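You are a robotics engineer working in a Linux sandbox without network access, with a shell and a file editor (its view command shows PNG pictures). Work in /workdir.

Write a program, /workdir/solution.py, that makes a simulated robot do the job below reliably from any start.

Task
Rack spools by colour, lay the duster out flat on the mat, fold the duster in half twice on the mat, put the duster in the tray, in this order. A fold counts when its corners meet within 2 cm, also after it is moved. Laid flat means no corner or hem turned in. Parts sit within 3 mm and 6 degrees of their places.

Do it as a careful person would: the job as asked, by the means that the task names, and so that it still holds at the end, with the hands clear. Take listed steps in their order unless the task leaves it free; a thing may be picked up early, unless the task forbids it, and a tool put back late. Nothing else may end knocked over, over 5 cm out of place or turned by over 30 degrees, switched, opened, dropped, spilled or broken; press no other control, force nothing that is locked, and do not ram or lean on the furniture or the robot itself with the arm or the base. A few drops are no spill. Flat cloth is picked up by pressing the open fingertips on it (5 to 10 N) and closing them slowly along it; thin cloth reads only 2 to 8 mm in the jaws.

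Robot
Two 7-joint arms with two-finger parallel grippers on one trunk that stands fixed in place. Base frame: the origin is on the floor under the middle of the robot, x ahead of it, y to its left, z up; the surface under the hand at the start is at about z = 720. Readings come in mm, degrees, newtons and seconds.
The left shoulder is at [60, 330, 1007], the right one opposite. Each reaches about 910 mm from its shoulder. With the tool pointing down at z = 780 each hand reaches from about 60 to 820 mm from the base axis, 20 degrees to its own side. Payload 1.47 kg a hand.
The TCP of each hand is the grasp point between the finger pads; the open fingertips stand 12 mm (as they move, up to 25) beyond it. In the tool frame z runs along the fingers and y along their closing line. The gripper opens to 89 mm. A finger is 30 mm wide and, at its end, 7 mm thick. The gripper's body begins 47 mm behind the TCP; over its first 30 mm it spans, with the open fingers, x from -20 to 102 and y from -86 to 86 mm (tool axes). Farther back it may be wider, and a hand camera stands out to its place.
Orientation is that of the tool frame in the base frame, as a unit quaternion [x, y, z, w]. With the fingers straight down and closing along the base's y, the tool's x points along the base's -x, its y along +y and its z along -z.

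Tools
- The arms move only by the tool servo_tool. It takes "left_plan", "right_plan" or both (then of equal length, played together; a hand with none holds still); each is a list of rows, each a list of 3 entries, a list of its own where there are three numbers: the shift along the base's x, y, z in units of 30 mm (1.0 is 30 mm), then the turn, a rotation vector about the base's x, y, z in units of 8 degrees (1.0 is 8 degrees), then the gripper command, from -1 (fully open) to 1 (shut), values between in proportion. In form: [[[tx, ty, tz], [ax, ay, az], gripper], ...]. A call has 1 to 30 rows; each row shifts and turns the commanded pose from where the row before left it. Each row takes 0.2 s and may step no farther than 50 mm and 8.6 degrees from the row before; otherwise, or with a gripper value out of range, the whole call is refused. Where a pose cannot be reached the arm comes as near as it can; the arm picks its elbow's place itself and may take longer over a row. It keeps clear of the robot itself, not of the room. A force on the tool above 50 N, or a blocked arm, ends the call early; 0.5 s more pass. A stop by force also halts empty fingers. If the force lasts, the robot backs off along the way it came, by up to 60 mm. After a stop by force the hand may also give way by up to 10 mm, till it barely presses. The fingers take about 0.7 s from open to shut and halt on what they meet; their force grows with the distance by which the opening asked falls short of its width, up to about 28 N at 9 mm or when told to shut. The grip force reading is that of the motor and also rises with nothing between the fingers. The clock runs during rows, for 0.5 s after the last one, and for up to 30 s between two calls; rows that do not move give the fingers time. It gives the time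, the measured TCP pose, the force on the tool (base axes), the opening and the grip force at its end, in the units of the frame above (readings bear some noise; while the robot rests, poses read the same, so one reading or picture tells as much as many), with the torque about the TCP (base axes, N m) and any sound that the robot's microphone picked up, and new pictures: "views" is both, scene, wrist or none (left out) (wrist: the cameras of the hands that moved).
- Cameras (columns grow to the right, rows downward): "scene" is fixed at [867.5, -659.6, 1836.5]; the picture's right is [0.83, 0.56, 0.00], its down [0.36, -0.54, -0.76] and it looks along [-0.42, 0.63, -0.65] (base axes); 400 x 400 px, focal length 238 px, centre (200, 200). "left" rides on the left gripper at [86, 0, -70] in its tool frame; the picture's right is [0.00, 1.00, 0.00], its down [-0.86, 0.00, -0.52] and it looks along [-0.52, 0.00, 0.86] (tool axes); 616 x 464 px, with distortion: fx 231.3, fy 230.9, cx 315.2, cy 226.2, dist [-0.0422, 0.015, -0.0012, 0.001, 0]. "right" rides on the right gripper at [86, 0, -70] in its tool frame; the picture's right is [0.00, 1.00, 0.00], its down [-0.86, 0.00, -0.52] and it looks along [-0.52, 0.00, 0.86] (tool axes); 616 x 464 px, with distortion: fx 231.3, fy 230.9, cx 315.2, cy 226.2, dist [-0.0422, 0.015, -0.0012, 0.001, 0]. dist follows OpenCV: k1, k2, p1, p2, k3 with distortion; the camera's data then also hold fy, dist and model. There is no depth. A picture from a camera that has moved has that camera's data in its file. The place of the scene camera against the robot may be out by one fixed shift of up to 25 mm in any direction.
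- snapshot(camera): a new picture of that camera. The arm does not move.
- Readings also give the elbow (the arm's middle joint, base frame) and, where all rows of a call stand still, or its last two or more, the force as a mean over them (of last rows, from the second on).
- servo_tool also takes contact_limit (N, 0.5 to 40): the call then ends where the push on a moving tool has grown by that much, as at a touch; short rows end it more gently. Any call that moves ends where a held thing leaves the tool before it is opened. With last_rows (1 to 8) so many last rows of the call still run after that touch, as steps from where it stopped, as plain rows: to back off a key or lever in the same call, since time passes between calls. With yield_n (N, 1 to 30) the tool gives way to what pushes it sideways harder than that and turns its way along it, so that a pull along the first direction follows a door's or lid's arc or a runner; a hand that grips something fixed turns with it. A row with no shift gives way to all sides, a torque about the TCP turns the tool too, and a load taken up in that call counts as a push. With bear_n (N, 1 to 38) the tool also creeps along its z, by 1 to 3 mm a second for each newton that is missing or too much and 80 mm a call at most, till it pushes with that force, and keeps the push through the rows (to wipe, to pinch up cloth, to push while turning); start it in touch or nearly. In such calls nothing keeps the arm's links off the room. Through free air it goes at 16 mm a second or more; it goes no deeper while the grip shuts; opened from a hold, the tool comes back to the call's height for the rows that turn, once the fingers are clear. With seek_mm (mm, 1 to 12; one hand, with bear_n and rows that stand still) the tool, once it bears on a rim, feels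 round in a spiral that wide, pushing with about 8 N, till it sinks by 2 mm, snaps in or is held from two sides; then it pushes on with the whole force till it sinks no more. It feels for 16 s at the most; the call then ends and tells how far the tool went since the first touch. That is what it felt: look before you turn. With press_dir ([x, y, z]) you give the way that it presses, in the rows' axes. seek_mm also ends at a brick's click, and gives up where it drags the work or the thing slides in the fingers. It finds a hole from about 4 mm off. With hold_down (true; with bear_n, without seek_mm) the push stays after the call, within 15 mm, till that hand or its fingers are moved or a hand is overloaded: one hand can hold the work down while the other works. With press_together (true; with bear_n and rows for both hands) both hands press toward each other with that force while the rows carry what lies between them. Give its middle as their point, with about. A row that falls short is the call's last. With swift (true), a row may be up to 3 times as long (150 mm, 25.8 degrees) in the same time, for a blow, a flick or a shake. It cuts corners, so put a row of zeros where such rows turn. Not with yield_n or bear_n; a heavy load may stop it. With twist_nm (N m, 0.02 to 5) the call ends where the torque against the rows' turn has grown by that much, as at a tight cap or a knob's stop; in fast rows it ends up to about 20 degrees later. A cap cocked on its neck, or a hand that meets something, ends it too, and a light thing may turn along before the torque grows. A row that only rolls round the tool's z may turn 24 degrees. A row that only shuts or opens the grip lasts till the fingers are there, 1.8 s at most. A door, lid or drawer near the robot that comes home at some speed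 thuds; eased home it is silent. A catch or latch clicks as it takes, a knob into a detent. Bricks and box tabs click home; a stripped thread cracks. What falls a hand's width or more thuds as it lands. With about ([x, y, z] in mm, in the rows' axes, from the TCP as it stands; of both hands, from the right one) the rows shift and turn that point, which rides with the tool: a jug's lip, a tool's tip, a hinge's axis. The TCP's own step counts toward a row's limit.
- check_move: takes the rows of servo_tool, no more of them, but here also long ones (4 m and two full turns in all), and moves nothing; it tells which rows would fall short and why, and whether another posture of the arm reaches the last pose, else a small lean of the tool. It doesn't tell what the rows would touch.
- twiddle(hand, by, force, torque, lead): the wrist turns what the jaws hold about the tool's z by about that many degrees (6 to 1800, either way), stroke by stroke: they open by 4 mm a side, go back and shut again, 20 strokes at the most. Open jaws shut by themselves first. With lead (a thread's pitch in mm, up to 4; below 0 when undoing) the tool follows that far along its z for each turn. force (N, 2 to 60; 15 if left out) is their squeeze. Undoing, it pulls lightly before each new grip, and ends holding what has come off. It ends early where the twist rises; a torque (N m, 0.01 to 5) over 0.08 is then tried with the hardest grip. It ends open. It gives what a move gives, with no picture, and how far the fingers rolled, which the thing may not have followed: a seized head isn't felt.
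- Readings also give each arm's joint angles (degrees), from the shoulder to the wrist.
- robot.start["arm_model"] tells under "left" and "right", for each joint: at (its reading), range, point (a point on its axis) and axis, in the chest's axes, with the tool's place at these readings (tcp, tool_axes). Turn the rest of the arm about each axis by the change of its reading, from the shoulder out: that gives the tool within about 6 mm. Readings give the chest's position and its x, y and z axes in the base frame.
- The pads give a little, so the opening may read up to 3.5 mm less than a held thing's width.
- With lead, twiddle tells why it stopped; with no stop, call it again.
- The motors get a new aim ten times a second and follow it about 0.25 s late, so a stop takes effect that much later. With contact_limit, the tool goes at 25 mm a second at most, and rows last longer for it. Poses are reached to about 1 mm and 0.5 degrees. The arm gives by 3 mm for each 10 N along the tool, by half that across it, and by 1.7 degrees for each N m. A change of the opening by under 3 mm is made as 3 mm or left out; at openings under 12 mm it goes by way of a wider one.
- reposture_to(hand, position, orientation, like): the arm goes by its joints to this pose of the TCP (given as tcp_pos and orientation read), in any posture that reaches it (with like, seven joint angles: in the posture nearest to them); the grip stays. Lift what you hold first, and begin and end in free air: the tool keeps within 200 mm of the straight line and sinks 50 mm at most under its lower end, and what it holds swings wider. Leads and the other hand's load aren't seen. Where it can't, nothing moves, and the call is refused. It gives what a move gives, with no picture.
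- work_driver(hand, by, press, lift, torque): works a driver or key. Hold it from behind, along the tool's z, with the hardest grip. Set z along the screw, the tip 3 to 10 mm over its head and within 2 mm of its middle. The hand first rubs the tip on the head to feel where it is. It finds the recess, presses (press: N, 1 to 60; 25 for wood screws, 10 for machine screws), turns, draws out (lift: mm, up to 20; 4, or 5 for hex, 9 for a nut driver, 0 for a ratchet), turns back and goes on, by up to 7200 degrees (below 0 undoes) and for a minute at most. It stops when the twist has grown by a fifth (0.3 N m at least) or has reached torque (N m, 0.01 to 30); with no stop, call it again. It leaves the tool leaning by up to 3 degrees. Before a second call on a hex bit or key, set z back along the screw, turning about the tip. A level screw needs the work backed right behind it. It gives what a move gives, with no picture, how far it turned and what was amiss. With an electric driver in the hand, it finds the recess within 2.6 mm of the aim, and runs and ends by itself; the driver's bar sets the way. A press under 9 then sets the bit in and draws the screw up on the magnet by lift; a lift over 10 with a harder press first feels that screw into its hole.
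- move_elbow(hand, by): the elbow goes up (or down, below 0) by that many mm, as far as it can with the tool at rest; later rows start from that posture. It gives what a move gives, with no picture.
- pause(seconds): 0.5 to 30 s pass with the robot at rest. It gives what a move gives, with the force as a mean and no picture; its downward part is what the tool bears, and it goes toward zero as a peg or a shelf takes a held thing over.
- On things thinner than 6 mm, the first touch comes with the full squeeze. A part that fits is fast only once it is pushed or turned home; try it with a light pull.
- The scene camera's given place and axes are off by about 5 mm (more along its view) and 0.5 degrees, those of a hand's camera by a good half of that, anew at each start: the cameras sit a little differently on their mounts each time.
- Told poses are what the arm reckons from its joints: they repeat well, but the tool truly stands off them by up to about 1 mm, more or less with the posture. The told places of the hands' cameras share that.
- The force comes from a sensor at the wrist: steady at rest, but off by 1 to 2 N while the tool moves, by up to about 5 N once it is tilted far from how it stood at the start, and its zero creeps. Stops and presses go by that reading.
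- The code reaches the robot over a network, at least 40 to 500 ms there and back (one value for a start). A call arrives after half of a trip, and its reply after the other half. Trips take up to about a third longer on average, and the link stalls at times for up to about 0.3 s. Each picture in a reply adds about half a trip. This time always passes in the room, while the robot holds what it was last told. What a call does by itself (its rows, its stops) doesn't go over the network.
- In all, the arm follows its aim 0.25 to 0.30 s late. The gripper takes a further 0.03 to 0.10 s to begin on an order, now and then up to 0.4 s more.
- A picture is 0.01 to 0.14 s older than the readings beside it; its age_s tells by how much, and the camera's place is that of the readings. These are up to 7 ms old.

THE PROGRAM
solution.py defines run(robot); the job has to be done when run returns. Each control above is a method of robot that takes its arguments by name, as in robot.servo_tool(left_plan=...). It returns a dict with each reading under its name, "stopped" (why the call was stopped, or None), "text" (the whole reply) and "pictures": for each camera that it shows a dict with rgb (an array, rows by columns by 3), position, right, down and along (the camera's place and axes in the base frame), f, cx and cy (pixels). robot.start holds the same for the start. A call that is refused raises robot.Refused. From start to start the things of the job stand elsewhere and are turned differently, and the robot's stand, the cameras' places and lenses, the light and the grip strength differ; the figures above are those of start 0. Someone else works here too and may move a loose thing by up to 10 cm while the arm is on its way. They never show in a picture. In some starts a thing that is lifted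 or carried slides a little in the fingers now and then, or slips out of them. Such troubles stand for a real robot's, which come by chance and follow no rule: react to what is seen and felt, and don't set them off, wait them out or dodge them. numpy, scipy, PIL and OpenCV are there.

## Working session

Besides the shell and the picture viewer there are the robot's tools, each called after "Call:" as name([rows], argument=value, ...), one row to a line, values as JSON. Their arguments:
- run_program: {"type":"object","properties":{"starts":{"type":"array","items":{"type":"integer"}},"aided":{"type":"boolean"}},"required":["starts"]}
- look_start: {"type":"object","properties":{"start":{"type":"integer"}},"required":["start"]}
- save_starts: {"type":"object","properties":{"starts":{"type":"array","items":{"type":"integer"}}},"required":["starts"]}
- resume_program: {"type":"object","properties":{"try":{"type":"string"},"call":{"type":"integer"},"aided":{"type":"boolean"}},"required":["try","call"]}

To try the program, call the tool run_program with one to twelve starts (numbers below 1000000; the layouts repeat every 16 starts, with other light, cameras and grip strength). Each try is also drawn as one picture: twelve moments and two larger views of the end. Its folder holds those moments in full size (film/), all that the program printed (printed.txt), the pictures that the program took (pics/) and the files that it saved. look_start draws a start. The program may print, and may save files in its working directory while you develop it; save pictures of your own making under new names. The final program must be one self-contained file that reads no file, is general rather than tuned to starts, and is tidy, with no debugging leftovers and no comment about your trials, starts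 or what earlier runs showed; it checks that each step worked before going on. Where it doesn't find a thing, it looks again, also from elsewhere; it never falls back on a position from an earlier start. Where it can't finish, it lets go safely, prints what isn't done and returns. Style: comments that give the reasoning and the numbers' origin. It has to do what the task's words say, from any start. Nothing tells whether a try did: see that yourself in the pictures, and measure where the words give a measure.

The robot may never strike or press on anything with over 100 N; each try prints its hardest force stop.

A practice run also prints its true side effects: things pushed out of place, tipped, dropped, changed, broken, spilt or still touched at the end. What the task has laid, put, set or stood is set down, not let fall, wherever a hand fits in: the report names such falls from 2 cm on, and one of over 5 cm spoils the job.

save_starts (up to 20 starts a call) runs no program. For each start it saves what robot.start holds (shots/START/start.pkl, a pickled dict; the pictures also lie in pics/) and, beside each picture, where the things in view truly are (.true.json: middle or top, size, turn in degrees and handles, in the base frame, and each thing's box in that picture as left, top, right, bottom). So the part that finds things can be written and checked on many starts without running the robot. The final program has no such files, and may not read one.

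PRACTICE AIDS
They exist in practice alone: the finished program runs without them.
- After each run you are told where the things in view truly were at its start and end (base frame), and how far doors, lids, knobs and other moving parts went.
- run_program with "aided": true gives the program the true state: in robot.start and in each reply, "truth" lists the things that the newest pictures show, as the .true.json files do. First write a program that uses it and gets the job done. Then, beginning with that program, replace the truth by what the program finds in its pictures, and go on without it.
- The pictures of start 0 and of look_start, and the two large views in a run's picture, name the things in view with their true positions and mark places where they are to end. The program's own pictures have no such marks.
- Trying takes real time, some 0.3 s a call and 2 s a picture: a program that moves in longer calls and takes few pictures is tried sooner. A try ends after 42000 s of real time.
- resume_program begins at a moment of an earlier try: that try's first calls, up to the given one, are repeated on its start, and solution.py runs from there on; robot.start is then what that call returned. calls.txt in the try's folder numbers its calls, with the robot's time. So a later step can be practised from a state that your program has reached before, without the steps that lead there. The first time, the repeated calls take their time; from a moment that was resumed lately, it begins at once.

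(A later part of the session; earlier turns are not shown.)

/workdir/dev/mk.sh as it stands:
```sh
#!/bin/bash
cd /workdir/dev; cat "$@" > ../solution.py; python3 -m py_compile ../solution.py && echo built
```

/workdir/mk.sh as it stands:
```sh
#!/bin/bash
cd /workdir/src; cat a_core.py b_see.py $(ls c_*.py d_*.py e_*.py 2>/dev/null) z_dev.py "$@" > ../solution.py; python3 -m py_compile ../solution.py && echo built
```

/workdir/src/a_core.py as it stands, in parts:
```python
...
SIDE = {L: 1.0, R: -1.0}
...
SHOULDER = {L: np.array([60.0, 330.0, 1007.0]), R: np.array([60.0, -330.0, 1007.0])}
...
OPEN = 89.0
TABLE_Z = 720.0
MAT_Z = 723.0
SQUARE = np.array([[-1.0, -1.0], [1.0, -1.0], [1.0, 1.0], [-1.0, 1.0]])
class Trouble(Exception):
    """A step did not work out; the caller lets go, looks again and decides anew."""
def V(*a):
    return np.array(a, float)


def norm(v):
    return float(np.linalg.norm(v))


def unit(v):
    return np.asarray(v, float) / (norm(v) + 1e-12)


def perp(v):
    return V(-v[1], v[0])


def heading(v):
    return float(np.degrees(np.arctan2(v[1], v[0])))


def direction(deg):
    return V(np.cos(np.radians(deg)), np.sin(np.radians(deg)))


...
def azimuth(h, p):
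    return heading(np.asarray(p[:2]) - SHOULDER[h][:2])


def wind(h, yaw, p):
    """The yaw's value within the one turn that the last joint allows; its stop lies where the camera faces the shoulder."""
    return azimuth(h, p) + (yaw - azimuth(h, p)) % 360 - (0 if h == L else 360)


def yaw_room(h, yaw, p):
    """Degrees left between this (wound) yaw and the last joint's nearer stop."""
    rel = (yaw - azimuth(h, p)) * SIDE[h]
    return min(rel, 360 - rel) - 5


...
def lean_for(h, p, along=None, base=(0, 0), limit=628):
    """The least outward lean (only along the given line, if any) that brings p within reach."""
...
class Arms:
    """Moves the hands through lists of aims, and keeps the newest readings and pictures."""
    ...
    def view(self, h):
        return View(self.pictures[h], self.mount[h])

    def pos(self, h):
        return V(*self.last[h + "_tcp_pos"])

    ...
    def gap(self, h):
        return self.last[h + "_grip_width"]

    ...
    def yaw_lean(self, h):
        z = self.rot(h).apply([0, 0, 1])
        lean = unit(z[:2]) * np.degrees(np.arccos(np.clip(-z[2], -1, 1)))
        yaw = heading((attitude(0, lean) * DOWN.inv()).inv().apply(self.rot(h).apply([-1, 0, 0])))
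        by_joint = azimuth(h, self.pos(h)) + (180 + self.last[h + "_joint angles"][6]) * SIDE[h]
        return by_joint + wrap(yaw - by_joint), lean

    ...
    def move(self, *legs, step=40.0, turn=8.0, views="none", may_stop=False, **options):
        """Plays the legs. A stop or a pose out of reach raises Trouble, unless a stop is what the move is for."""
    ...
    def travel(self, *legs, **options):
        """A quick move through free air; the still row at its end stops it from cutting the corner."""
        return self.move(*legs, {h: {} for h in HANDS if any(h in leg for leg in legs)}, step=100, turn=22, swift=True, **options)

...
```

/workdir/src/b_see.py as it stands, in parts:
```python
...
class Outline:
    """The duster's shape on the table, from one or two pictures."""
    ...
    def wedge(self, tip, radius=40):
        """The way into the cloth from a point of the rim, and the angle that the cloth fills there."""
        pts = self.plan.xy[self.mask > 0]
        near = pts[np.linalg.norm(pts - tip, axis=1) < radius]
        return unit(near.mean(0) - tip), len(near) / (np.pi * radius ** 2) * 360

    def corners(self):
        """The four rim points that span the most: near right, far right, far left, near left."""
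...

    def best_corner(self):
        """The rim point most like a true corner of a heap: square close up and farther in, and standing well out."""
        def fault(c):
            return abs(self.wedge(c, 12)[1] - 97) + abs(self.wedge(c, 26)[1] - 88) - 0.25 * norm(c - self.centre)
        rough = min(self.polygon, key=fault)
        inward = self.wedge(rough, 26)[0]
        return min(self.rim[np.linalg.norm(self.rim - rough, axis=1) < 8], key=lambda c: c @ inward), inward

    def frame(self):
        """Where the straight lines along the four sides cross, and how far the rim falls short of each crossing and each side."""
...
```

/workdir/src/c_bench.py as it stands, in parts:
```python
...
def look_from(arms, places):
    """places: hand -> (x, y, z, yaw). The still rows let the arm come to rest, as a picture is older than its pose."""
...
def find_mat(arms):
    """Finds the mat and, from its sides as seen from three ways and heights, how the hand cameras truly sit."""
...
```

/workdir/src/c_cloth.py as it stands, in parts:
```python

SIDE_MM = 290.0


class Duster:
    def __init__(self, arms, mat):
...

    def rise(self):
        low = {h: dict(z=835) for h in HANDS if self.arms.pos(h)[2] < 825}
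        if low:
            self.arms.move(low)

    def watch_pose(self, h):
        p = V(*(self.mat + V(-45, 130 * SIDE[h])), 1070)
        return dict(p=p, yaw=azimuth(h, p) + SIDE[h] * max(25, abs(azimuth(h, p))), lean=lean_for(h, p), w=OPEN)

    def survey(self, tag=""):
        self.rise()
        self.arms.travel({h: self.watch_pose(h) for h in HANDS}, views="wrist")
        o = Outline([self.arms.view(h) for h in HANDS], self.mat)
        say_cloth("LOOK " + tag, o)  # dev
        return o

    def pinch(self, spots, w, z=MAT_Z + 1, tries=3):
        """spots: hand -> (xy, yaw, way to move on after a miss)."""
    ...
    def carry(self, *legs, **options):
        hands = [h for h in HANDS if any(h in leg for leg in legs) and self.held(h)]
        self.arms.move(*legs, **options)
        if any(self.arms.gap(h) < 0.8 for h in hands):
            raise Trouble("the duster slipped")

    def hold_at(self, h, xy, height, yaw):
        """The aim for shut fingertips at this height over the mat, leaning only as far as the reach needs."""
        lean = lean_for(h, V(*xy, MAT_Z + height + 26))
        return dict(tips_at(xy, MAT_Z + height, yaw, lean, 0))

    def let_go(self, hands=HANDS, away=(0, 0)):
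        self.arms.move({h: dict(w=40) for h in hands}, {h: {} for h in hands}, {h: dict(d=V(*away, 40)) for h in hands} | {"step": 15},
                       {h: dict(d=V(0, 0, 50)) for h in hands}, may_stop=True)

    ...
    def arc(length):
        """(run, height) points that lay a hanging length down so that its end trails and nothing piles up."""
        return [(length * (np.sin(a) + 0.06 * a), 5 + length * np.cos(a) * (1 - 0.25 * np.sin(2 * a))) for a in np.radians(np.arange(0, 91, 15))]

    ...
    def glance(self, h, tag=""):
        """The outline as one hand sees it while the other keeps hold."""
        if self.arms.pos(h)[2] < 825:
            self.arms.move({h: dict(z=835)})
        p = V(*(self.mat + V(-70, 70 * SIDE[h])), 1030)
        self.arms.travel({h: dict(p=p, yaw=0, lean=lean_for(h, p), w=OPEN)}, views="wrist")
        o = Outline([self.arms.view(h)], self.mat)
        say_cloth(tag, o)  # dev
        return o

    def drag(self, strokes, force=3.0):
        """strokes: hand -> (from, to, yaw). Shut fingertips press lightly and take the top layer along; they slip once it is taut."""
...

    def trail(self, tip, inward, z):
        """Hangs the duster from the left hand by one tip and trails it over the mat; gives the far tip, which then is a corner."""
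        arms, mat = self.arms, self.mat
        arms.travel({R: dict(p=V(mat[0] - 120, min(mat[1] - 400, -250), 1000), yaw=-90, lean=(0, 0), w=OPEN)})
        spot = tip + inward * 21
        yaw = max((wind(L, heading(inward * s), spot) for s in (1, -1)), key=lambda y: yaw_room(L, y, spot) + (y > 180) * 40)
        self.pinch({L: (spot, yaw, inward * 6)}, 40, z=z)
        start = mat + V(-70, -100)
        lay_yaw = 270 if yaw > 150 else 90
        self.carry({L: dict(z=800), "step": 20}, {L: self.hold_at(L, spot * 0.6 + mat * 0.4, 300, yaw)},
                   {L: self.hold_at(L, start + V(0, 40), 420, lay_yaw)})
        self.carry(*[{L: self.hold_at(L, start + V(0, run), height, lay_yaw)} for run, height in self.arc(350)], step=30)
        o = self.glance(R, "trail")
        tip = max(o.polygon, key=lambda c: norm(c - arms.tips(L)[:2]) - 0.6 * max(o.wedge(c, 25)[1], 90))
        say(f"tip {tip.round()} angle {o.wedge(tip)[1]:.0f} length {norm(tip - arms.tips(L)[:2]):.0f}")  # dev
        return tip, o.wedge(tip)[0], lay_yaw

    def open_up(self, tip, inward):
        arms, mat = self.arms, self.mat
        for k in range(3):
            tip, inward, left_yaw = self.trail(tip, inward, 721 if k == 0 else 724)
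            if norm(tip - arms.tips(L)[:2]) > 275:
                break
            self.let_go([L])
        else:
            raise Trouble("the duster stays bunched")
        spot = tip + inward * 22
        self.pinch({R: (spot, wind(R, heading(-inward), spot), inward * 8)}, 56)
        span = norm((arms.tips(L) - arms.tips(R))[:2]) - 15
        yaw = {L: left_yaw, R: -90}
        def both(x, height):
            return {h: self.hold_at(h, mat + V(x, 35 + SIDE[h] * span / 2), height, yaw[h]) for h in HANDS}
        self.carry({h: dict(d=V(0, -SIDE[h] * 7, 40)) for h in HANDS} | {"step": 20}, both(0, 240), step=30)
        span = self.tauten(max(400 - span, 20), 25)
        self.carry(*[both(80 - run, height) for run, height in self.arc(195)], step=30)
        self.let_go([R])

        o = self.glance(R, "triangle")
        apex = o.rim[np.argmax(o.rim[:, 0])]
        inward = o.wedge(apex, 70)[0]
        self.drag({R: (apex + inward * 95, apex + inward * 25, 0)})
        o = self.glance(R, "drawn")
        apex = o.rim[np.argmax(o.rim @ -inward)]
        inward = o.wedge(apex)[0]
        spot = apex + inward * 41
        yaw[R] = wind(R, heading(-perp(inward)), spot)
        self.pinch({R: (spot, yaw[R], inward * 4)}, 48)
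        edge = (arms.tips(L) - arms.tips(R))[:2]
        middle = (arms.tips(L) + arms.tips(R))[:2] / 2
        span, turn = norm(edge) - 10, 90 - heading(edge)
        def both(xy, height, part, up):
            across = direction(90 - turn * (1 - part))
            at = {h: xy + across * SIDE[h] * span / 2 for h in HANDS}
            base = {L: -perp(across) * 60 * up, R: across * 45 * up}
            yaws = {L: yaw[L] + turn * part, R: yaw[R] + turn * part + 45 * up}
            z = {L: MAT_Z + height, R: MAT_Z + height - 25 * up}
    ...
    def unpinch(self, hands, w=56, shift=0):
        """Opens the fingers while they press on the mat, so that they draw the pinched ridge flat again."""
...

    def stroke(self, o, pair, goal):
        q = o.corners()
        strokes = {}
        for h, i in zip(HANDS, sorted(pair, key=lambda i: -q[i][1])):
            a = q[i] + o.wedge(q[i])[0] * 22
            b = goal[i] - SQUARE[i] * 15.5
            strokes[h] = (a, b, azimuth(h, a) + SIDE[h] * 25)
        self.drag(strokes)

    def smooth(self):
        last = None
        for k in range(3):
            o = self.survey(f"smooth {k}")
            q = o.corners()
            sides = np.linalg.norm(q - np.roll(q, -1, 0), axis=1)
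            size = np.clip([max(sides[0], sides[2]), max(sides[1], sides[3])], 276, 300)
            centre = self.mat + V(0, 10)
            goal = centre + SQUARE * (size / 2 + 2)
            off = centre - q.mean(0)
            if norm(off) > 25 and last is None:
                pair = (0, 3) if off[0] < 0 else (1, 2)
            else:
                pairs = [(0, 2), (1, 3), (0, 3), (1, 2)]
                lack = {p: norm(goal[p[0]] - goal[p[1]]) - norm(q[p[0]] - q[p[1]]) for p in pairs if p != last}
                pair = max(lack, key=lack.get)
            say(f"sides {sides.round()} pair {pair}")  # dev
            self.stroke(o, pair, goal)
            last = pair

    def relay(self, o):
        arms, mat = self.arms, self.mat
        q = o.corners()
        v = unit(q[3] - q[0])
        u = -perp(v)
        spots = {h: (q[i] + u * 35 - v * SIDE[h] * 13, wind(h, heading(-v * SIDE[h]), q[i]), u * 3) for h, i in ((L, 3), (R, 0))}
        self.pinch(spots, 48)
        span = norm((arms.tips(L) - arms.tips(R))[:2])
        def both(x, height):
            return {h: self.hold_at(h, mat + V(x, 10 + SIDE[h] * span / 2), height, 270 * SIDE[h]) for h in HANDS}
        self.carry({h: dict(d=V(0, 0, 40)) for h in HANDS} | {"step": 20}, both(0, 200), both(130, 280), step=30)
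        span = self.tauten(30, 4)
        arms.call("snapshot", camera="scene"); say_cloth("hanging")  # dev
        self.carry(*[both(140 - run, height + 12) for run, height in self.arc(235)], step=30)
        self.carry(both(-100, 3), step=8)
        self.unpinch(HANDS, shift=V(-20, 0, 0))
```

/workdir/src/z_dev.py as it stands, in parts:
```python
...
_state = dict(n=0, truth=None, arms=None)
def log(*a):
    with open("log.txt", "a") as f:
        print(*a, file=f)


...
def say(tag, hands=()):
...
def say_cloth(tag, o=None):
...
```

View /workdir/dev/v/a.png

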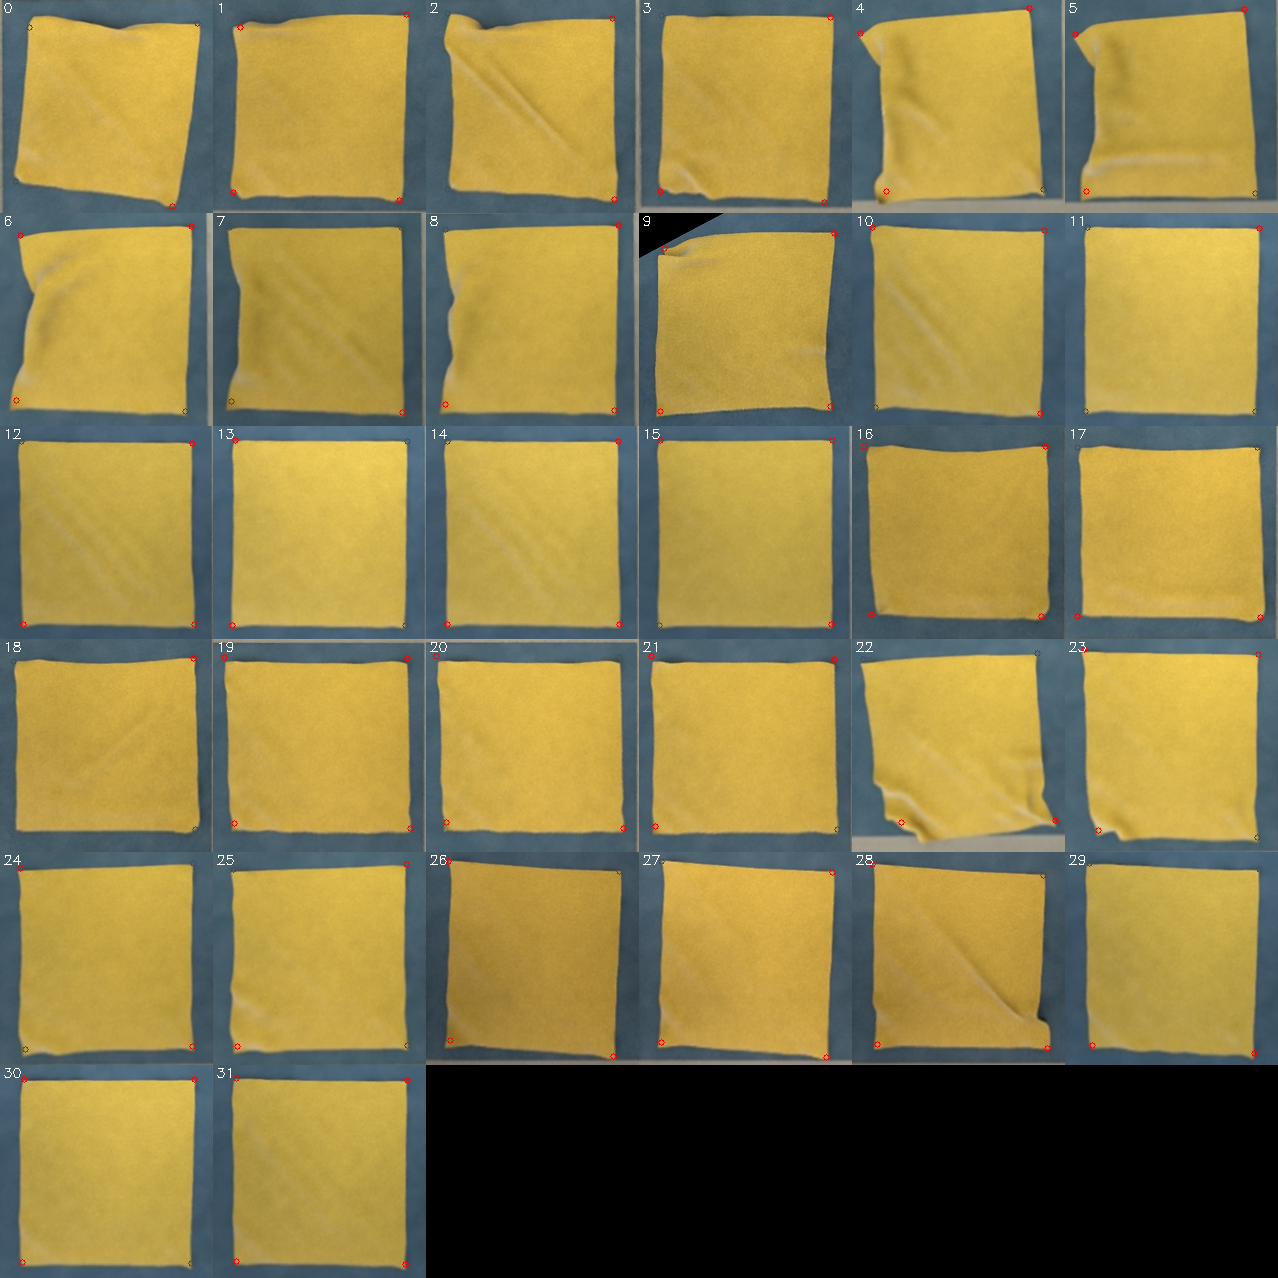

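```bash
cd /workdir; python3 - <<'E'
s=open('src/b_see.py').read()
s=s.replace('''    def best_corner(self):
        """The rim point most like a true corner of a heap: square close up and farther in, and standing well out."""
        def fault(c):
            return abs(self.wedge(c, 12)[1] - 97) + abs(self.wedge(c, 26)[1] - 88) - 0.25 * norm(c - self.centre)''','''    def best_corner(self, cost=lambda c: 0):
        """The rim point most like a true corner: square close up and farther in, and standing well out. With the way in from it."""
        def fault(c):
            return abs(self.wedge(c, 12)[1] - 97) + abs(self.wedge(c, 26)[1] - 88) - 0.25 * norm(c - self.centre) + cost(c)''')
open('src/b_see.py','w').write(s)

s=open('src/c_cloth.py').read()
s=s.replace('''

SIDE_MM = 290.0
''','''

# The duster's hems, long and short, as the cameras see them when it lies flat.
HEMS = np.array([291.0, 273.0])
''')
s=s.replace('''        self.arms.travel({h: self.watch_pose(h) for h in HANDS}, views="wrist")
        o = Outline([self.arms.view(h) for h in HANDS], self.mat)''','''        views = look_from(self.arms, {h: (*(self.mat + V(-45, 130 * SIDE[h])), 1070, 25 * SIDE[h]) for h in HANDS})
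        o = Outline(views, self.mat)''')
a=s.index("    def watch_pose"); b=s.index("    def survey")
s=s[:a]+s[b:]
s=s.replace('''        self.arms.travel({h: dict(p=p, yaw=0, lean=lean_for(h, p), w=OPEN)}, views="wrist")''','''        self.arms.travel({h: dict(p=p, yaw=0, lean=lean_for(h, p), w=OPEN)}, {h: {}, "rows": 2}, views="wrist")''')
a=s.index("    def trail("); b=s.index("        spot = tip + inward * 22\n        self.pinch({R:")
s=s[:a]+'''    def park(self, h):
        self.rise(h)
        p = V(self.mat[0] - 120, SIDE[h] * max(SIDE[h] * self.mat[1] + 400, 250), 1000)
        self.arms.travel({h: dict(p=p, yaw=90 * SIDE[h], lean=(0, 0), w=OPEN)})

    def find_corner(self):
        """Searches the bench for the duster, then looks from straight above for a corner that the left hand reaches."""
        self.park(R)
        self.rise(L)
        for place in ((-60, 230), (-60, 0), (-60, 400), (80, 120)):
            try:
                o = Outline(look_from(self.arms, {L: (*(self.mat + place), 1100, 20)}), self.mat, TABLE_Z + 2)
                height = 930 if o.area < 35000 else 1040
                o = Outline(look_from(self.arms, {L: (*(o.centre + 60 * direction(90)), height, 90)}), self.mat, TABLE_Z + 2)
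            except Trouble:
                continue
            tip, inward = o.best_corner(lambda c: max(norm(c - SHOULDER[L][:2]) - 720, 0))
            say_cloth(f"corner {tip.round()} out {heading(-inward):.0f}", o)  # dev
            return tip, inward
        raise Trouble("the duster is not in sight")

    def trail(self, tip, inward):
        """Hangs the duster from the left hand by one tip and trails it over the mat; gives the far tip, which then is a corner."""
        arms, mat = self.arms, self.mat
        spot = tip + inward * 21
        yaw = max((wind(L, heading(inward * s), spot) for s in (1, -1)), key=lambda y: yaw_room(L, y, spot) + (y > 180) * 40)
        self.pinch({L: (spot, yaw, inward * 6)}, 40, z=MAT_Z + 1 if max(abs(spot - mat)) < 185 else TABLE_Z + 1)
        start = mat + V(-70, -100)
        lay_yaw = 270 if yaw > 150 else 90
        self.carry({L: dict(z=800), "step": 20}, {L: self.hold_at(L, spot * 0.6 + mat * 0.4, 300, yaw)},
                   {L: self.hold_at(L, start + V(0, 40), 420, lay_yaw)})
        self.carry(*[{L: self.hold_at(L, start + V(0, run), height, lay_yaw)} for run, height in self.arc(350)], step=30)
        o = self.glance(R, "trail")
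        held = arms.tips(L)[:2]
        tip = max(o.polygon, key=lambda c: norm(c - held) - 0.3 * max(o.wedge(c, 25)[1], 100))
        say(f"tip {tip.round()} angle {o.wedge(tip)[1]:.0f} length {norm(tip - held):.0f}")  # dev
        return tip, o.wedge(tip)[0], lay_yaw

    def open_up(self):
        arms, mat = self.arms, self.mat
        tip, inward = self.find_corner()
        for _ in range(3):
            tip, inward, left_yaw = self.trail(tip, inward)
            if norm(tip - arms.tips(L)[:2]) > 275:
                break
            self.let_go([L])
            self.park(R)
        else:
            raise Trouble("the duster stays bunched")
'''+s[b:]
s=s.replace('''    def rise(self):
        low = {h: dict(z=835) for h in HANDS if self.arms.pos(h)[2] < 825}''','''    def rise(self, *hands):
        low = {h: dict(z=835) for h in hands if self.arms.pos(h)[2] < 825}''')
s=s.replace('''        self.rise()
''','''        self.rise(L, R)
''')
s=s.replace('''        if self.arms.pos(h)[2] < 825:
            self.arms.move({h: dict(z=835)})
        p =''','''        self.rise(h)
        p =''')
a=s.index('        o = self.glance(R, "triangle")'); b=s.index("        edge = (arms.tips(L)")
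s=s[:a]+'''        yaw[R] = self.take_apex()
'''+s[b:]
s=s.replace('''    def open_up(self):''','''    def take_apex(self):
        """Two corners lie on each other at the doubled duster's apex: slides the upper one out and pinches it alone. Gives the yaw."""
        o = self.glance(R, "triangle")
        apex = first = o.rim[np.argmax(o.rim[:, 0])]
        way = o.wedge(apex, 70)[0]
        for k in range(4):
            self.drag({R: (apex + way * 95, apex + way * (25 if k == 0 else 45), 0)})
            o = self.glance(R, "drawn")
            apex = o.rim[np.argmax(o.rim @ -way)]
            say(f"advance {(first - apex) @ way:.0f}")  # dev
            if (first - apex) @ way > 14 or k > 1:
                inward = o.wedge(apex)[0]
                spot = apex + inward * 41
                yaw = wind(R, heading(-perp(inward)), spot)
                self.pinch({R: (spot, yaw, inward * 4)}, 48)
                # One doubled layer reads under 3 mm in the jaws.
                if self.arms.gap(R) < 3.3 or k == 3:
                    return yaw
                self.unpinch([R])

    def open_up(self):''')
a=s.index("    def stroke(")
s=s[:a]+'''    def smooth(self):
        """Strokes the corners out to their places until the duster lies flat in the mat's middle. Gives its corners, or None."""
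        done = []
        for k in range(7):
            o = self.survey(f"smooth {k}")
            q, gaps, dents = o.frame()
            sides = np.linalg.norm(q - np.roll(q, -1, 0), axis=1)
            hems = HEMS if sides[0] + sides[2] > sides[1] + sides[3] else HEMS[::-1]
            goal = self.mat + V(0, 12) + SQUARE * (hems / 2 + 2)
            off = goal.mean(0) - q.mean(0)
            placed = max(abs(q - self.mat).max(0)) < 176 and norm(off) < 25 and off[1] < 15
            fault = max(gaps.max() - 2, dents.max(), (np.tile(hems, 2) - sides).max() / 2)
            say(f"sides {sides.round()} gaps {gaps.round()} dents {dents.round()} off {off.round()} fault {fault:.1f}")  # dev
            if placed and fault < 4 + 0.5 * k:
                return q
            if o.area < 0.72 * HEMS.prod() or k == 6:
                break
            tips = o.corners()
            if k > 0 and dents.max() > 8 and done[-1] != "roll":
                self.roll(o, tips, np.argmax(dents))
                done.append("roll")
                continue
            if norm(off) > 25 and not done:
                pair = (0, 3) if off[0] < 0 else (1, 2)
            else:
                pairs = [p for p in ((0, 2), (1, 3), (0, 3), (1, 2)) if [p] != done[-1:]]
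                pair = max(pairs, key=lambda p: norm(goal[p[0]] - goal[p[1]]) - norm(tips[p[0]] - tips[p[1]]) + 0.3 * sum(norm(goal[i] - tips[i]) for i in p))
            say(f"pair {pair}")  # dev
            done.append(pair)
            self.drag_both([(tips[i] + o.wedge(tips[i])[0] * 22, goal[i] - SQUARE[i] * 15.5) for i in pair])
        return None

    def drag_both(self, strokes):
        right, left = sorted(strokes, key=lambda s: s[0][1])
        if min(left[end][1] - right[end][1] for end in (0, 1)) < 180:
            raise Trouble("the hands have no room side by side")
        self.drag({h: (a, b, azimuth(h, a) + SIDE[h] * 25) for h, (a, b) in ((L, left), (R, right))})

    def roll(self, o, tips, side):
        """Frees a hem that is turned under: pressing over the flap holds it to the mat while the upper layer is drawn off it."""
        a, b = tips[side], tips[(side + 1) % 4]
        u = unit(b - a)
        along, inward = (o.rim - a) @ u, (o.rim - a) @ perp(u)
        deepest = o.rim[np.argmax(inward * (along > 20) * (along < norm(b - a) - 20) * (inward < 60))]
        say(f"roll side {side} at {deepest.round()}")  # dev
        if side % 2:
            spots = [a + u * 30 + perp(u) * 20, b - u * 30 + perp(u) * 20]
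            near = np.argmin([norm(s - deepest) for s in spots])
            spots[near] += u * np.clip((deepest - spots[near]) @ u, -30, 30)
        else:
            spots = [deepest + perp(u) * 14, deepest + perp(u) * (o.area / norm(b - a) - 35)]
        self.drag_both([(s, s + perp(u) * 40) for s in spots])

    def sweep_off(self, h, way):
        """Lets go of a crease and slides off it, so that the fingers take no cloth up with them."""
        self.arms.move({h: dict(w=30)}, {h: {}}, {h: dict(d=V(*(way * 35), 0))}, {h: dict(d=V(0, 0, 80))}, step=15, may_stop=True)

    def fold_twice(self, q):
        arms = self.arms
        u = unit(q[1] - q[0] + q[2] - q[3])
        middles = {L: (q[2] + q[3]) / 2, R: (q[0] + q[1]) / 2}
        v = unit(middles[L] - middles[R])
        half = (q[1] - q[0] + q[2] - q[3]) @ u / 4 + 2.5
        spots = {h: middles[h] - v * SIDE[h] * 14 for h in HANDS}
        yaw = {h: wind(h, heading(-perp(u) * SIDE[h]), spots[h]) for h in HANDS}
        self.pinch({h: (spots[h], yaw[h], -v * SIDE[h] * 2) for h in HANDS}, 48)

        def both(run, height):
            return {h: self.hold_at(h, spots[h] + u * run, height, yaw[h]) for h in HANDS}
        self.carry(both(0, half - 28), both(40, half - 13), step=20)
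        angles = np.radians(np.arange(15, 91, 15))
        self.carry(*[both(40 - (half - 23) * np.sin(a) - 25 * a, 8 + (half - 23) * np.cos(a)) for a in angles], step=20)
        self.sweep_off(L, -u)
        o = self.glance(L, "fold 1")

        radius = norm(spots[L] - spots[R]) / 2 + 2
        centre = arms.tips(R)[:2] + v * radius
        turn = []
        for deg in range(15, 181, 15):
            c, s = direction(deg)
            turn.append({R: self.hold_at(R, centre + radius * (u * s * np.cos(np.radians(25)) - v * c), 8 + radius * s * np.sin(np.radians(25)), yaw[R] + deg)})
        self.park(L)
        self.carry(*turn, step=20, turn=6)
        self.sweep_off(R, -u)

    def put_aside(self):
        """After trouble: lays what the hands still hold on the mat and lets go."""
        arms = self.arms
        for h in HANDS:
            try:
                if self.held(h) and arms.asked[h] == 0:
                    xy = self.mat + np.clip(arms.tips(h)[:2] - self.mat, -120, 120)
                    arms.move({h: self.hold_at(h, xy, 25, arms.yaw_lean(h)[0])}, step=20, may_stop=True)
                self.let_go([h])
            except Trouble:
                pass
'''
open('src/c_cloth.py','w').write(s)
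E
cat > src/r1.py <<'E'


def run(robot):
    arms = Arms(robot)
    _state["arms"] = arms
    cloth = Duster(arms, find_mat(arms))
    for attempt in range(2):
        try:
            cloth.open_up()
            q = cloth.smooth()
            if q is None:
                say("NOT FLAT")
                continue
            say("FLAT")
            cloth.fold_twice(q)
            o = cloth.survey("folded")
            q, gaps, dents = o.frame()
            say(f"sides {np.linalg.norm(q - np.roll(q, -1, 0), axis=1).round()} gaps {gaps.round()} dents {dents.round()}")
            look_from(arms, {L: (*(q[2] + V(-40, 40)), 850, 135)})
            break
        except Trouble as e:
            say("TROUBLE " + str(e), HANDS)
            cloth.put_aside()
E
./mk.sh r1.py
```

```text
built
```

Call:
run_program(starts=[0,1,2,6,10,15], aided=true)

```text
start 0: the program ran to its end; ended at 268 s after 92 calls; force stops 0; side effects: none; picture: runs/056_start0/film.png
truly, at the start (base frame, mm): spool middle [555.0, -374.0, 746.0], turned -101.0 degrees; spool middle [434.0, -334.0, 746.0], turned -98.0 degrees; spool middle [573.0, -455.0, 746.0], turned 7.0 degrees; spool middle [548.0, -297.0, 746.0], turned 128.0 degrees; spool middle [487.0, -427.0, 746.0], turned 179.0 degrees; spool middle [679.0, -333.0, 746.0], turned 95.0 degrees; duster middle [516.0, 349.0, 737.0], its own corners [[547.0, 467.0, 721.0], [516.0, 372.0, 720.0], [438.0, 277.0, 721.0], [550.0, 338.0, 721.0]], 26% lying open; mat top [600.0, 25.0, 723.0], turned -90.0 degrees; duster tray top [730.0, 350.0, 724.0], turned -90.0 degrees; spool rack middle [605.0, -205.0, 749.0], turned -90.0 degrees
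truly, at the end (base frame, mm): spool middle [555.0, -374.0, 746.0], turned -101.0 degrees; spool middle [434.0, -334.0, 746.0], turned -98.0 degrees; spool middle [573.0, -455.0, 746.0], turned 7.0 degrees; spool middle [548.0, -297.0, 746.0], turned 128.0 degrees; spool middle [487.0, -427.0, 746.0], turned 179.0 degrees; spool middle [679.0, -333.0, 746.0], turned 95.0 degrees; duster middle [537.0, 103.0, 726.0], its own corners [[602.0, 165.0, 724.0], [601.0, 169.0, 724.0], [610.0, 162.0, 730.0], [608.0, 159.0, 728.0]], 27% lying open; mat top [600.0, 25.0, 723.0], turned -90.0 degrees; duster tray top [730.0, 350.0, 724.0], turned -90.0 degrees; tray middle [730.0, 350.0, 731.0], turned -90.0 degrees; spool rack middle [605.0, -205.0, 749.0], turned -90.0 degrees

start 1: the program ran to its end; ended at 216 s after 79 calls; force stops 0; side effects: none; picture: runs/056_start1/film.png
truly, at the start (base frame, mm): spool middle [497.0, -447.0, 746.0], turned 165.0 degrees; spool middle [385.0, -355.0, 746.0], turned -16.0 degrees; spool middle [783.0, -370.0, 746.0], turned -13.0 degrees; spool middle [495.0, -372.0, 746.0], turned -16.0 degrees; spool middle [385.0, -494.0, 746.0], turned 31.0 degrees; spool middle [656.0, -367.0, 746.0], turned 25.0 degrees; duster middle [410.0, 348.0, 737.0], its own corners [[468.0, 441.0, 721.0], [402.0, 365.0, 721.0], [420.0, 306.0, 767.0], [471.0, 401.0, 721.0]], 31% lying open; mat top [550.0, -25.0, 723.0], turned -90.0 degrees; duster tray top [680.0, 300.0, 724.0], turned -90.0 degrees; spool rack middle [555.0, -255.0, 749.0], turned -90.0 degrees; tray middle [680.0, 300.0, 731.0], turned -90.0 degrees
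truly, at the end (base frame, mm): spool middle [497.0, -447.0, 746.0], turned 165.0 degrees; spool middle [385.0, -355.0, 746.0], turned -16.0 degrees; spool middle [783.0, -370.0, 746.0], turned -13.0 degrees; spool middle [495.0, -372.0, 746.0], turned -16.0 degrees; spool middle [385.0, -494.0, 746.0], turned 31.0 degrees; spool middle [656.0, -367.0, 746.0], turned 25.0 degrees; duster middle [490.0, 56.0, 726.0], its own corners [[557.0, 118.0, 725.0], [559.0, 113.0, 724.0], [562.0, 123.0, 729.0], [560.0, 117.0, 725.0]], 27% lying open; mat top [550.0, -25.0, 723.0], turned -90.0 degrees; duster tray top [680.0, 300.0, 724.0], turned -90.0 degrees; tray middle [680.0, 300.0, 731.0], turned -90.0 degrees; spool rack middle [555.0, -255.0, 749.0], turned -90.0 degrees

start 2: the program ran to its end; ended at 195 s after 68 calls; force stops 0; side effects: none; picture: runs/056_start2/film.png
truly, at the start (base frame, mm): spool middle [562.0, -565.0, 746.0], turned 124.0 degrees; spool middle [540.0, -404.0, 746.0], turned 77.0 degrees; spool middle [751.0, -514.0, 746.0], turned 25.0 degrees; spool middle [634.0, -402.0, 746.0], turned 117.0 degrees; spool middle [551.0, -484.0, 746.0], turned 31.0 degrees; spool middle [758.0, -404.0, 746.0], turned -158.0 degrees; duster middle [507.0, 302.0, 739.0], its own corners [[547.0, 394.0, 721.0], [494.0, 308.0, 721.0], [549.0, 285.0, 727.0], [549.0, 359.0, 721.0]], 28% lying open; mat top [650.0, -75.0, 723.0], turned -90.0 degrees; duster tray top [780.0, 250.0, 724.0], turned -90.0 degrees
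truly, at the end (base frame, mm): spool middle [562.0, -565.0, 746.0], turned 124.0 degrees; spool middle [540.0, -404.0, 746.0], turned 77.0 degrees; spool middle [751.0, -514.0, 746.0], turned 25.0 degrees; spool middle [634.0, -402.0, 746.0], turned 117.0 degrees; spool middle [551.0, -484.0, 746.0], turned 31.0 degrees; spool middle [758.0, -404.0, 746.0], turned -158.0 degrees; duster middle [767.0, -64.0, 730.0], its own corners [[768.0, -235.0, 725.0], [678.0, 14.0, 724.0], [830.0, 113.0, 751.0], [752.0, -109.0, 725.0]], 49% lying open; mat top [650.0, -75.0, 723.0], turned -90.0 degrees; duster tray top [780.0, 250.0, 724.0], turned -90.0 degrees; tray middle [780.0, 250.0, 731.0], turned -90.0 degrees; spool rack middle [655.0, -305.0, 749.0], turned -90.0 degrees

start 6: the program ran to its end; ended at 237 s after 87 calls; force stops 0; side effects: none; picture: runs/056_start6/film.png
truly, at the start (base frame, mm): spool middle [538.0, -297.0, 746.0], turned 76.0 degrees; spool middle [386.0, -131.0, 746.0], turned 117.0 degrees; spool middle [701.0, -138.0, 746.0], turned -4.0 degrees; spool middle [538.0, -93.0, 746.0], turned -4.0 degrees; spool middle [434.0, -238.0, 746.0], turned 172.0 degrees; spool middle [615.0, -104.0, 746.0], turned -5.0 degrees; duster middle [411.0, 517.0, 736.0], its own corners [[448.0, 635.0, 721.0], [405.0, 545.0, 721.0], [372.0, 500.0, 722.0], [468.0, 520.0, 721.0]], 27% lying open; mat top [550.0, 225.0, 723.0], turned -90.0 degrees; duster tray top [680.0, 550.0, 724.0], turned -90.0 degrees; spool rack middle [555.0, -5.0, 749.0], turned -90.0 degrees; tray middle [680.0, 550.0, 731.0], turned -90.0 degrees
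truly, at the end (base frame, mm): spool middle [538.0, -297.0, 746.0], turned 76.0 degrees; spool middle [386.0, -131.0, 746.0], turned 117.0 degrees; spool middle [701.0, -138.0, 746.0], turned -4.0 degrees; spool middle [538.0, -93.0, 746.0], turned -4.0 degrees; spool middle [434.0, -238.0, 746.0], turned 172.0 degrees; spool middle [615.0, -104.0, 746.0], turned -5.0 degrees; duster middle [691.0, 204.0, 731.0], its own corners [[536.0, 106.0, 737.0], [659.0, 187.0, 729.0], [682.0, 329.0, 724.0], [722.0, 112.0, 724.0]], 34% lying open; mat top [550.0, 225.0, 723.0], turned -90.0 degrees; duster tray top [680.0, 550.0, 724.0], turned -90.0 degrees; spool rack middle [555.0, -5.0, 749.0], turned -90.0 degrees; tray middle [680.0, 550.0, 731.0], turned -90.0 degrees

start 10: the program ran to its end; ended at 228 s after 81 calls; force stops 0; side effects: none; picture: runs/056_start10/film.png
truly, at the start (base frame, mm): spool middle [609.0, -655.0, 746.0], turned 136.0 degrees; spool middle [555.0, -522.0, 746.0], turned 24.0 degrees; spool middle [749.0, -522.0, 746.0], turned -54.0 degrees; spool middle [621.0, -441.0, 746.0], turned -47.0 degrees; spool middle [431.0, -492.0, 746.0], turned 68.0 degrees; spool middle [746.0, -436.0, 746.0], turned -6.0 degrees; duster middle [477.0, 170.0, 737.0], its own corners [[490.0, 282.0, 721.0], [451.0, 180.0, 721.0], [462.0, 145.0, 766.0], [538.0, 214.0, 721.0]], 27% lying open; mat top [600.0, -125.0, 723.0], turned -90.0 degrees; duster tray top [730.0, 200.0, 724.0], turned -90.0 degrees; spool rack middle [605.0, -355.0, 749.0], turned -90.0 degrees; tray middle [730.0, 200.0, 731.0], turned -90.0 degrees
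truly, at the end (base frame, mm): spool middle [609.0, -655.0, 746.0], turned 136.0 degrees; spool middle [555.0, -522.0, 746.0], turned 24.0 degrees; spool middle [749.0, -522.0, 746.0], turned -54.0 degrees; spool middle [621.0, -441.0, 746.0], turned -47.0 degrees; spool middle [431.0, -492.0, 746.0], turned 68.0 degrees; spool middle [746.0, -436.0, 746.0], turned -6.0 degrees; duster middle [524.0, -45.0, 731.0], its own corners [[577.0, 36.0, 729.0], [577.0, 1.0, 724.0], [586.0, 31.0, 727.0], [592.0, -67.0, 725.0]], 27% lying open; mat top [600.0, -125.0, 723.0], turned -90.0 degrees; duster tray top [730.0, 200.0, 724.0], turned -90.0 degrees; tray middle [730.0, 200.0, 731.0], turned -90.0 degrees; spool rack middle [605.0, -355.0, 749.0], turned -90.0 degrees

start 15: the program ran to its end; ended at 218 s after 74 calls; force stops 0; side effects: none; picture: runs/056_start15/film.png
truly, at the start (base frame, mm): spool middle [458.0, -488.0, 746.0], turned 79.0 degrees; spool middle [419.0, -404.0, 746.0], turned 165.0 degrees; spool middle [568.0, -450.0, 746.0], turned -171.0 degrees; spool middle [492.0, -329.0, 746.0], turned 93.0 degrees; spool middle [341.0, -398.0, 746.0], turned 22.0 degrees; spool middle [645.0, -333.0, 746.0], turned 13.0 degrees; duster middle [389.0, 299.0, 732.0], its own corners [[390.0, 417.0, 721.0], [367.0, 319.0, 721.0], [354.0, 245.0, 726.0], [460.0, 329.0, 721.0]], 36% lying open; mat top [500.0, -25.0, 723.0], turned -90.0 degrees; duster tray top [630.0, 300.0, 724.0], turned -90.0 degrees; spool rack middle [505.0, -255.0, 749.0], turned -90.0 degrees
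truly, at the end (base frame, mm): spool middle [458.0, -488.0, 746.0], turned 79.0 degrees; spool middle [419.0, -404.0, 746.0], turned 165.0 degrees; spool middle [568.0, -450.0, 746.0], turned -171.0 degrees; spool middle [492.0, -329.0, 746.0], turned 93.0 degrees; spool middle [341.0, -398.0, 746.0], turned 22.0 degrees; spool middle [645.0, -333.0, 746.0], turned 13.0 degrees; duster middle [444.0, 56.0, 727.0], its own corners [[512.0, 124.0, 726.0], [513.0, 119.0, 725.0], [518.0, 116.0, 732.0], [514.0, 107.0, 729.0]], 27% lying open; mat top [500.0, -25.0, 723.0], turned -90.0 degrees; duster tray top [630.0, 300.0, 724.0], turned -90.0 degrees; tray middle [630.0, 300.0, 731.0], turned -90.0 degrees; spool rack middle [505.0, -255.0, 749.0], turned -90.0 degrees
```

```bash
cd /workdir; cat > dev/lg.sh <<'E'
#!/bin/bash
r=$1; shift
for s in "$@"; do echo == $s; grep -v "^calib\|changed by as much\|tidy\|\] drag\|\] bear\|\] unpinch\|\] taut\|hanging\|\] drawn\|\] trail\|\] triangle\|survey loose\|\] disc\|\] take\|\] down" runs/${r}_start$s/log.txt | sed -E 's/ t=[0-9]+//; s/\| ([lr]) \[[^]]*\] y[^ ]* l[^ ]* F\[[^]]*\]/\1/g; s/\. +/ /g; s/\.\]/]/g; s/ +/ /g; s/(LOOK smooth.* top [0-9]+) .*/\1/' | cut -c1-170; done
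E
chmod +x dev/lg.sh; dev/lg.sh 056 0 1 2 6 10 15
```

```text
== 0
[8] corner [441 278] out 159 area 19.1 open 0.26 top 771 [[547,467,721],[516,372,720],[438,277,721],[550,338,721]]
[12] pinch w40 l g2.4
[15] tip [485 99] angle 91 length 214
[21] pinch w40 l g3.5
[24] tip [504 2] angle 84 length 307
[28] pinch w56 r g2.8
[39] advance 21
[43] pinch w48 r g2.1
[53] LOOK smooth 0 area 65.3 open 0.8 top 752
[53] sides [253 247 288 263] gaps [27 31 4 10] dents [ 9 42 43 14] off [-54 54] fault 42.5
[53] pair (0, 3)
[58] LOOK smooth 1 area 71.2 open 0.89 top 740
[58] sides [290 234 282 275] gaps [11 11 1 6] dents [10 6 12 9] off [ 0 37] fault 19.3
[58] roll side 2 at [617 114]
[63] LOOK smooth 2 area 72.8 open 0.91 top 743
[63] sides [283 260 274 284] gaps [ 9 36 2 7] dents [34 14 25 6] off [ 5 63] fault 34.4
[63] pair (1, 2)
[68] LOOK smooth 3 area 69.6 open 0.88 top 740
[68] sides [270 273 282 243] gaps [4 2 6 1] dents [ 4 1 24 5] off [-11 23] fault 23.6
[68] roll side 2 at [633 123]
[73] LOOK smooth 4 area 74.2 open 0.92 top 739
[73] sides [287 283 273 260] gaps [ 3 23 1 3] dents [19 9 19 3] off [-12 46] fault 20.9
[73] pair (1, 3)
[78] LOOK smooth 5 area 78.2 open 0.98 top 730
[78] sides [292 269 290 268] gaps [1 1 3 4] dents [2 2 4 3] off [-2 10] fault 4.1
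[78] FLAT
[82] pinch w48 l g2.4 r g2.1
[86] fold 1 area 38.0 open 0.49 top 749 [[604,164,727],[601,168,727],[600,-105,725],[608,-105,724]]
[91] LOOK folded area 20.6 open 0.27 top 736 [[602,165,724],[601,169,724],[610,162,730],[608,159,728]]
[91] sides [148 133 152 141] gaps [5 3 4 8] dents [3 1 2 1]
== 1
[8] corner [465 442] out 36 area 23.6 open 0.31 top 773 [[468,441,721],[402,365,721],[420,306,767],[471,401,721]]
[12] pinch w40 l g2.3
[15] tip [ 483 -112] angle 98 length 371
[19] pinch w56 r g2.3
[30] advance 18
[34] pinch w48 r g2.3
[45] LOOK smooth 0 area 65.5 open 0.84 top 747
[45] sides [286 227 255 284] gaps [24 25 1 6] dents [29 62 7 39] off [-84 36] fault 62.2
[45] pair (0, 3)
[51] LOOK smooth 1 area 78.3 open 0.99 top 730
[51] sides [288 266 294 272] gaps [1 1 4 1] dents [4 5 2 3] off [-5 6] fault 5.3
[51] pair (1, 3)
[56] LOOK smooth 2 area 78.3 open 0.99 top 730
[56] sides [288 266 294 272] gaps [1 2 4 2] dents [3 5 2 3] off [-5 6] fault 5.0
[56] pair (1, 2)
[61] LOOK smooth 3 area 78.4 open 0.99 top 731
[61] sides [291 272 287 270] gaps [1 1 1 0] dents [2 4 3 2] off [-4 4] fault 4.0
[61] FLAT
[65] pinch w48 l g2.3 r g0.4
[69] pinch w53 r g2.3
[73] fold 1 area 38.1 open 0.49 top 747 [[560,115,730],[559,113,724],[554,-162,724],[554,-155,729]]
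[78] LOOK folded area 20.3 open 0.27 top 741 [[557,118,725],[559,113,724],[562,123,729],[560,117,725]]
[78] sides [147 135 153 135] gaps [2 2 1 8] dents [1 1 1 2]
== 2
[7] corner [545 394] out 35 area 21.6 open 0.28 top 790 [[547,394,721],[494,308,721],[549,285,727],[549,359,721]]
[11] pinch w40 l g2.9
[14] tip [640 -42] angle 73 length 258
[20] pinch w40 l g2.9
[23] tip [ 562 -103] angle 93 length 313
[27] pinch w56 r g2.6
[38] advance 6
[43] advance 13
[48] advance 17
[52] pinch w48 r g1.9
[62] LOOK smooth 0 area 37.6 open 0.49 top 757
[62] sides [ 82 369 256 222] gaps [11 16 55 7] dents [24 69 55 11] off [-111 10] fault 95.4
[62] NOT FLAT
[65] corner [835 127] out 56 area 38.8 open 0.49 top 757 [[768,-235,725],[678,14,724],[830,113,751],[752,-109,725]]
 ! 66 left hand out of reach, approached as far as the arm can: row 8 (row 8: the arm is stretched; short by 5.0 mm and 3.0 degrees)
[66] TROUBLE out of reach l g54.1 r g89.0
 ! 67 left hand out of reach, approached as far as the arm can: row 6 (row 6: the arm is stretched; short by 9.0 mm and 0.0 degrees)
== 6
[7] corner [446 634] out 47 area 19.8 open 0.27 top 783 [[448,635,721],[405,545,721],[372,500,722],[468,520,721]]
[11] pinch w40 l g2.4
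[14] tip [482 216] angle 104 length 292
[18] pinch w56 r g3.2
[29] advance 14
[34] advance 33
[38] pinch w48 r g2.4
[48] LOOK smooth 0 area 46.9 open 0.63 top 754
[48] sides [213 184 252 251] gaps [18 11 3 20] dents [13 9 42 24] off [-88 35] fault 44.7
[48] NOT FLAT
[51] corner [569 80] out -120 area 48.5 open 0.63 top 754 [[731,355,742],[503,273,724],[577,56,749],[707,142,724]]
[55] pinch w40 l g7.6
[58] tip [461 222] angle 92 length 287
[62] pinch w56 r g2.4
[73] advance 20
[77] pinch w48 r g3.2
[87] LOOK smooth 0 area 23.1 open 0.34 top 757
[87] sides [206 212 16 276] gaps [ 2 41 3 9] dents [49 53 60 33] off [-153 30] fault 128.5
[87] NOT FLAT
== 10
[7] corner [489 282] out 53 area 20.0 open 0.27 top 773 [[490,282,721],[451,180,721],[462,145,766],[538,214,721]]
[11] pinch w40 l g2.4
[14] tip [ 534 -210] angle 91 length 369
[18] pinch w56 r g2.4
[29] advance 25
[33] pinch w48 r g3.2
[43] LOOK smooth 0 area 64.2 open 0.8 top 747
[43] sides [287 235 251 268] gaps [19 33 5 10] dents [22 15 9 10] off [-43 34] fault 31.1
[43] pair (0, 3)
[48] LOOK smooth 1 area 75.1 open 0.94 top 745
[48] sides [296 250 278 273] gaps [ 6 13 6 3] dents [4 2 2 4] off [-8 22] fault 11.7
[48] pair (1, 3)
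[53] LOOK smooth 2 area 78.0 open 0.97 top 741
[53] sides [295 258 288 279] gaps [ 3 11 4 3] dents [4 2 2 2] off [-6 18] fault 8.6
[53] pair (1, 2)
[58] LOOK smooth 3 area 78.6 open 0.98 top 738
[58] sides [291 274 285 271] gaps [2 9 4 2] dents [4 1 5 3] off [-6 13] fault 7.2
[58] pair (1, 3)
[63] LOOK smooth 4 area 80.2 open 0.99 top 740
[63] sides [292 271 290 276] gaps [1 8 5 1] dents [2 2 2 1] off [-4 9] fault 5.7
[63] FLAT
[67] pinch w48 l g2.4 r g0.0
[71] pinch w53 r g2.4
[75] fold 1 area 35.5 open 0.49 top 757 [[578,31,738],[577,1,726],[556,-275,727],[614,-236,724]]
[80] LOOK folded area 20.5 open 0.27 top 758 [[577,36,729],[577,1,724],[586,31,727],[592,-67,725]]
[80] sides [188 178 144 119] gaps [ 1 50 2 16] dents [26 10 15 2]
== 15
[8] corner [390 413] out 60 area 25.8 open 0.36 top 763 [[390,417,721],[367,319,721],[354,245,726],[460,329,721]]
[12] pinch w40 l g2.9
[15] tip [501 -95] angle 95 length 360
[19] pinch w56 r g2.3
[30] advance 26
[34] pinch w48 r g2.0
[45] LOOK smooth 0 area 68.2 open 0.89 top 746
[45] sides [272 258 275 260] gaps [ 6 29 3 6] dents [53 53 42 6] off [-120 32] fault 53.2
[45] pair (0, 3)
[51] LOOK smooth 1 area 77.9 open 0.98 top 730
[51] sides [288 266 292 270] gaps [2 7 2 2] dents [1 2 1 1] off [-8 2] fault 5.4
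[51] pair (1, 3)
[56] LOOK smooth 2 area 77.9 open 0.98 top 730
[56] sides [287 266 292 270] gaps [2 6 2 2] dents [1 2 1 1] off [-8 2] fault 3.8
[56] FLAT
[60] pinch w48 l g0.3 r g2.3
[64] pinch w53 l g2.3
[68] fold 1 area 36.5 open 0.49 top 746 [[513,122,731],[513,119,728],[512,-154,724],[511,-142,725]]
[73] LOOK folded area 20.1 open 0.27 top 745 [[512,124,726],[513,119,725],[518,116,732],[514,107,729]]
[73] sides [150 132 148 135] gaps [3 3 4 0] dents [1 1 0 0]
```

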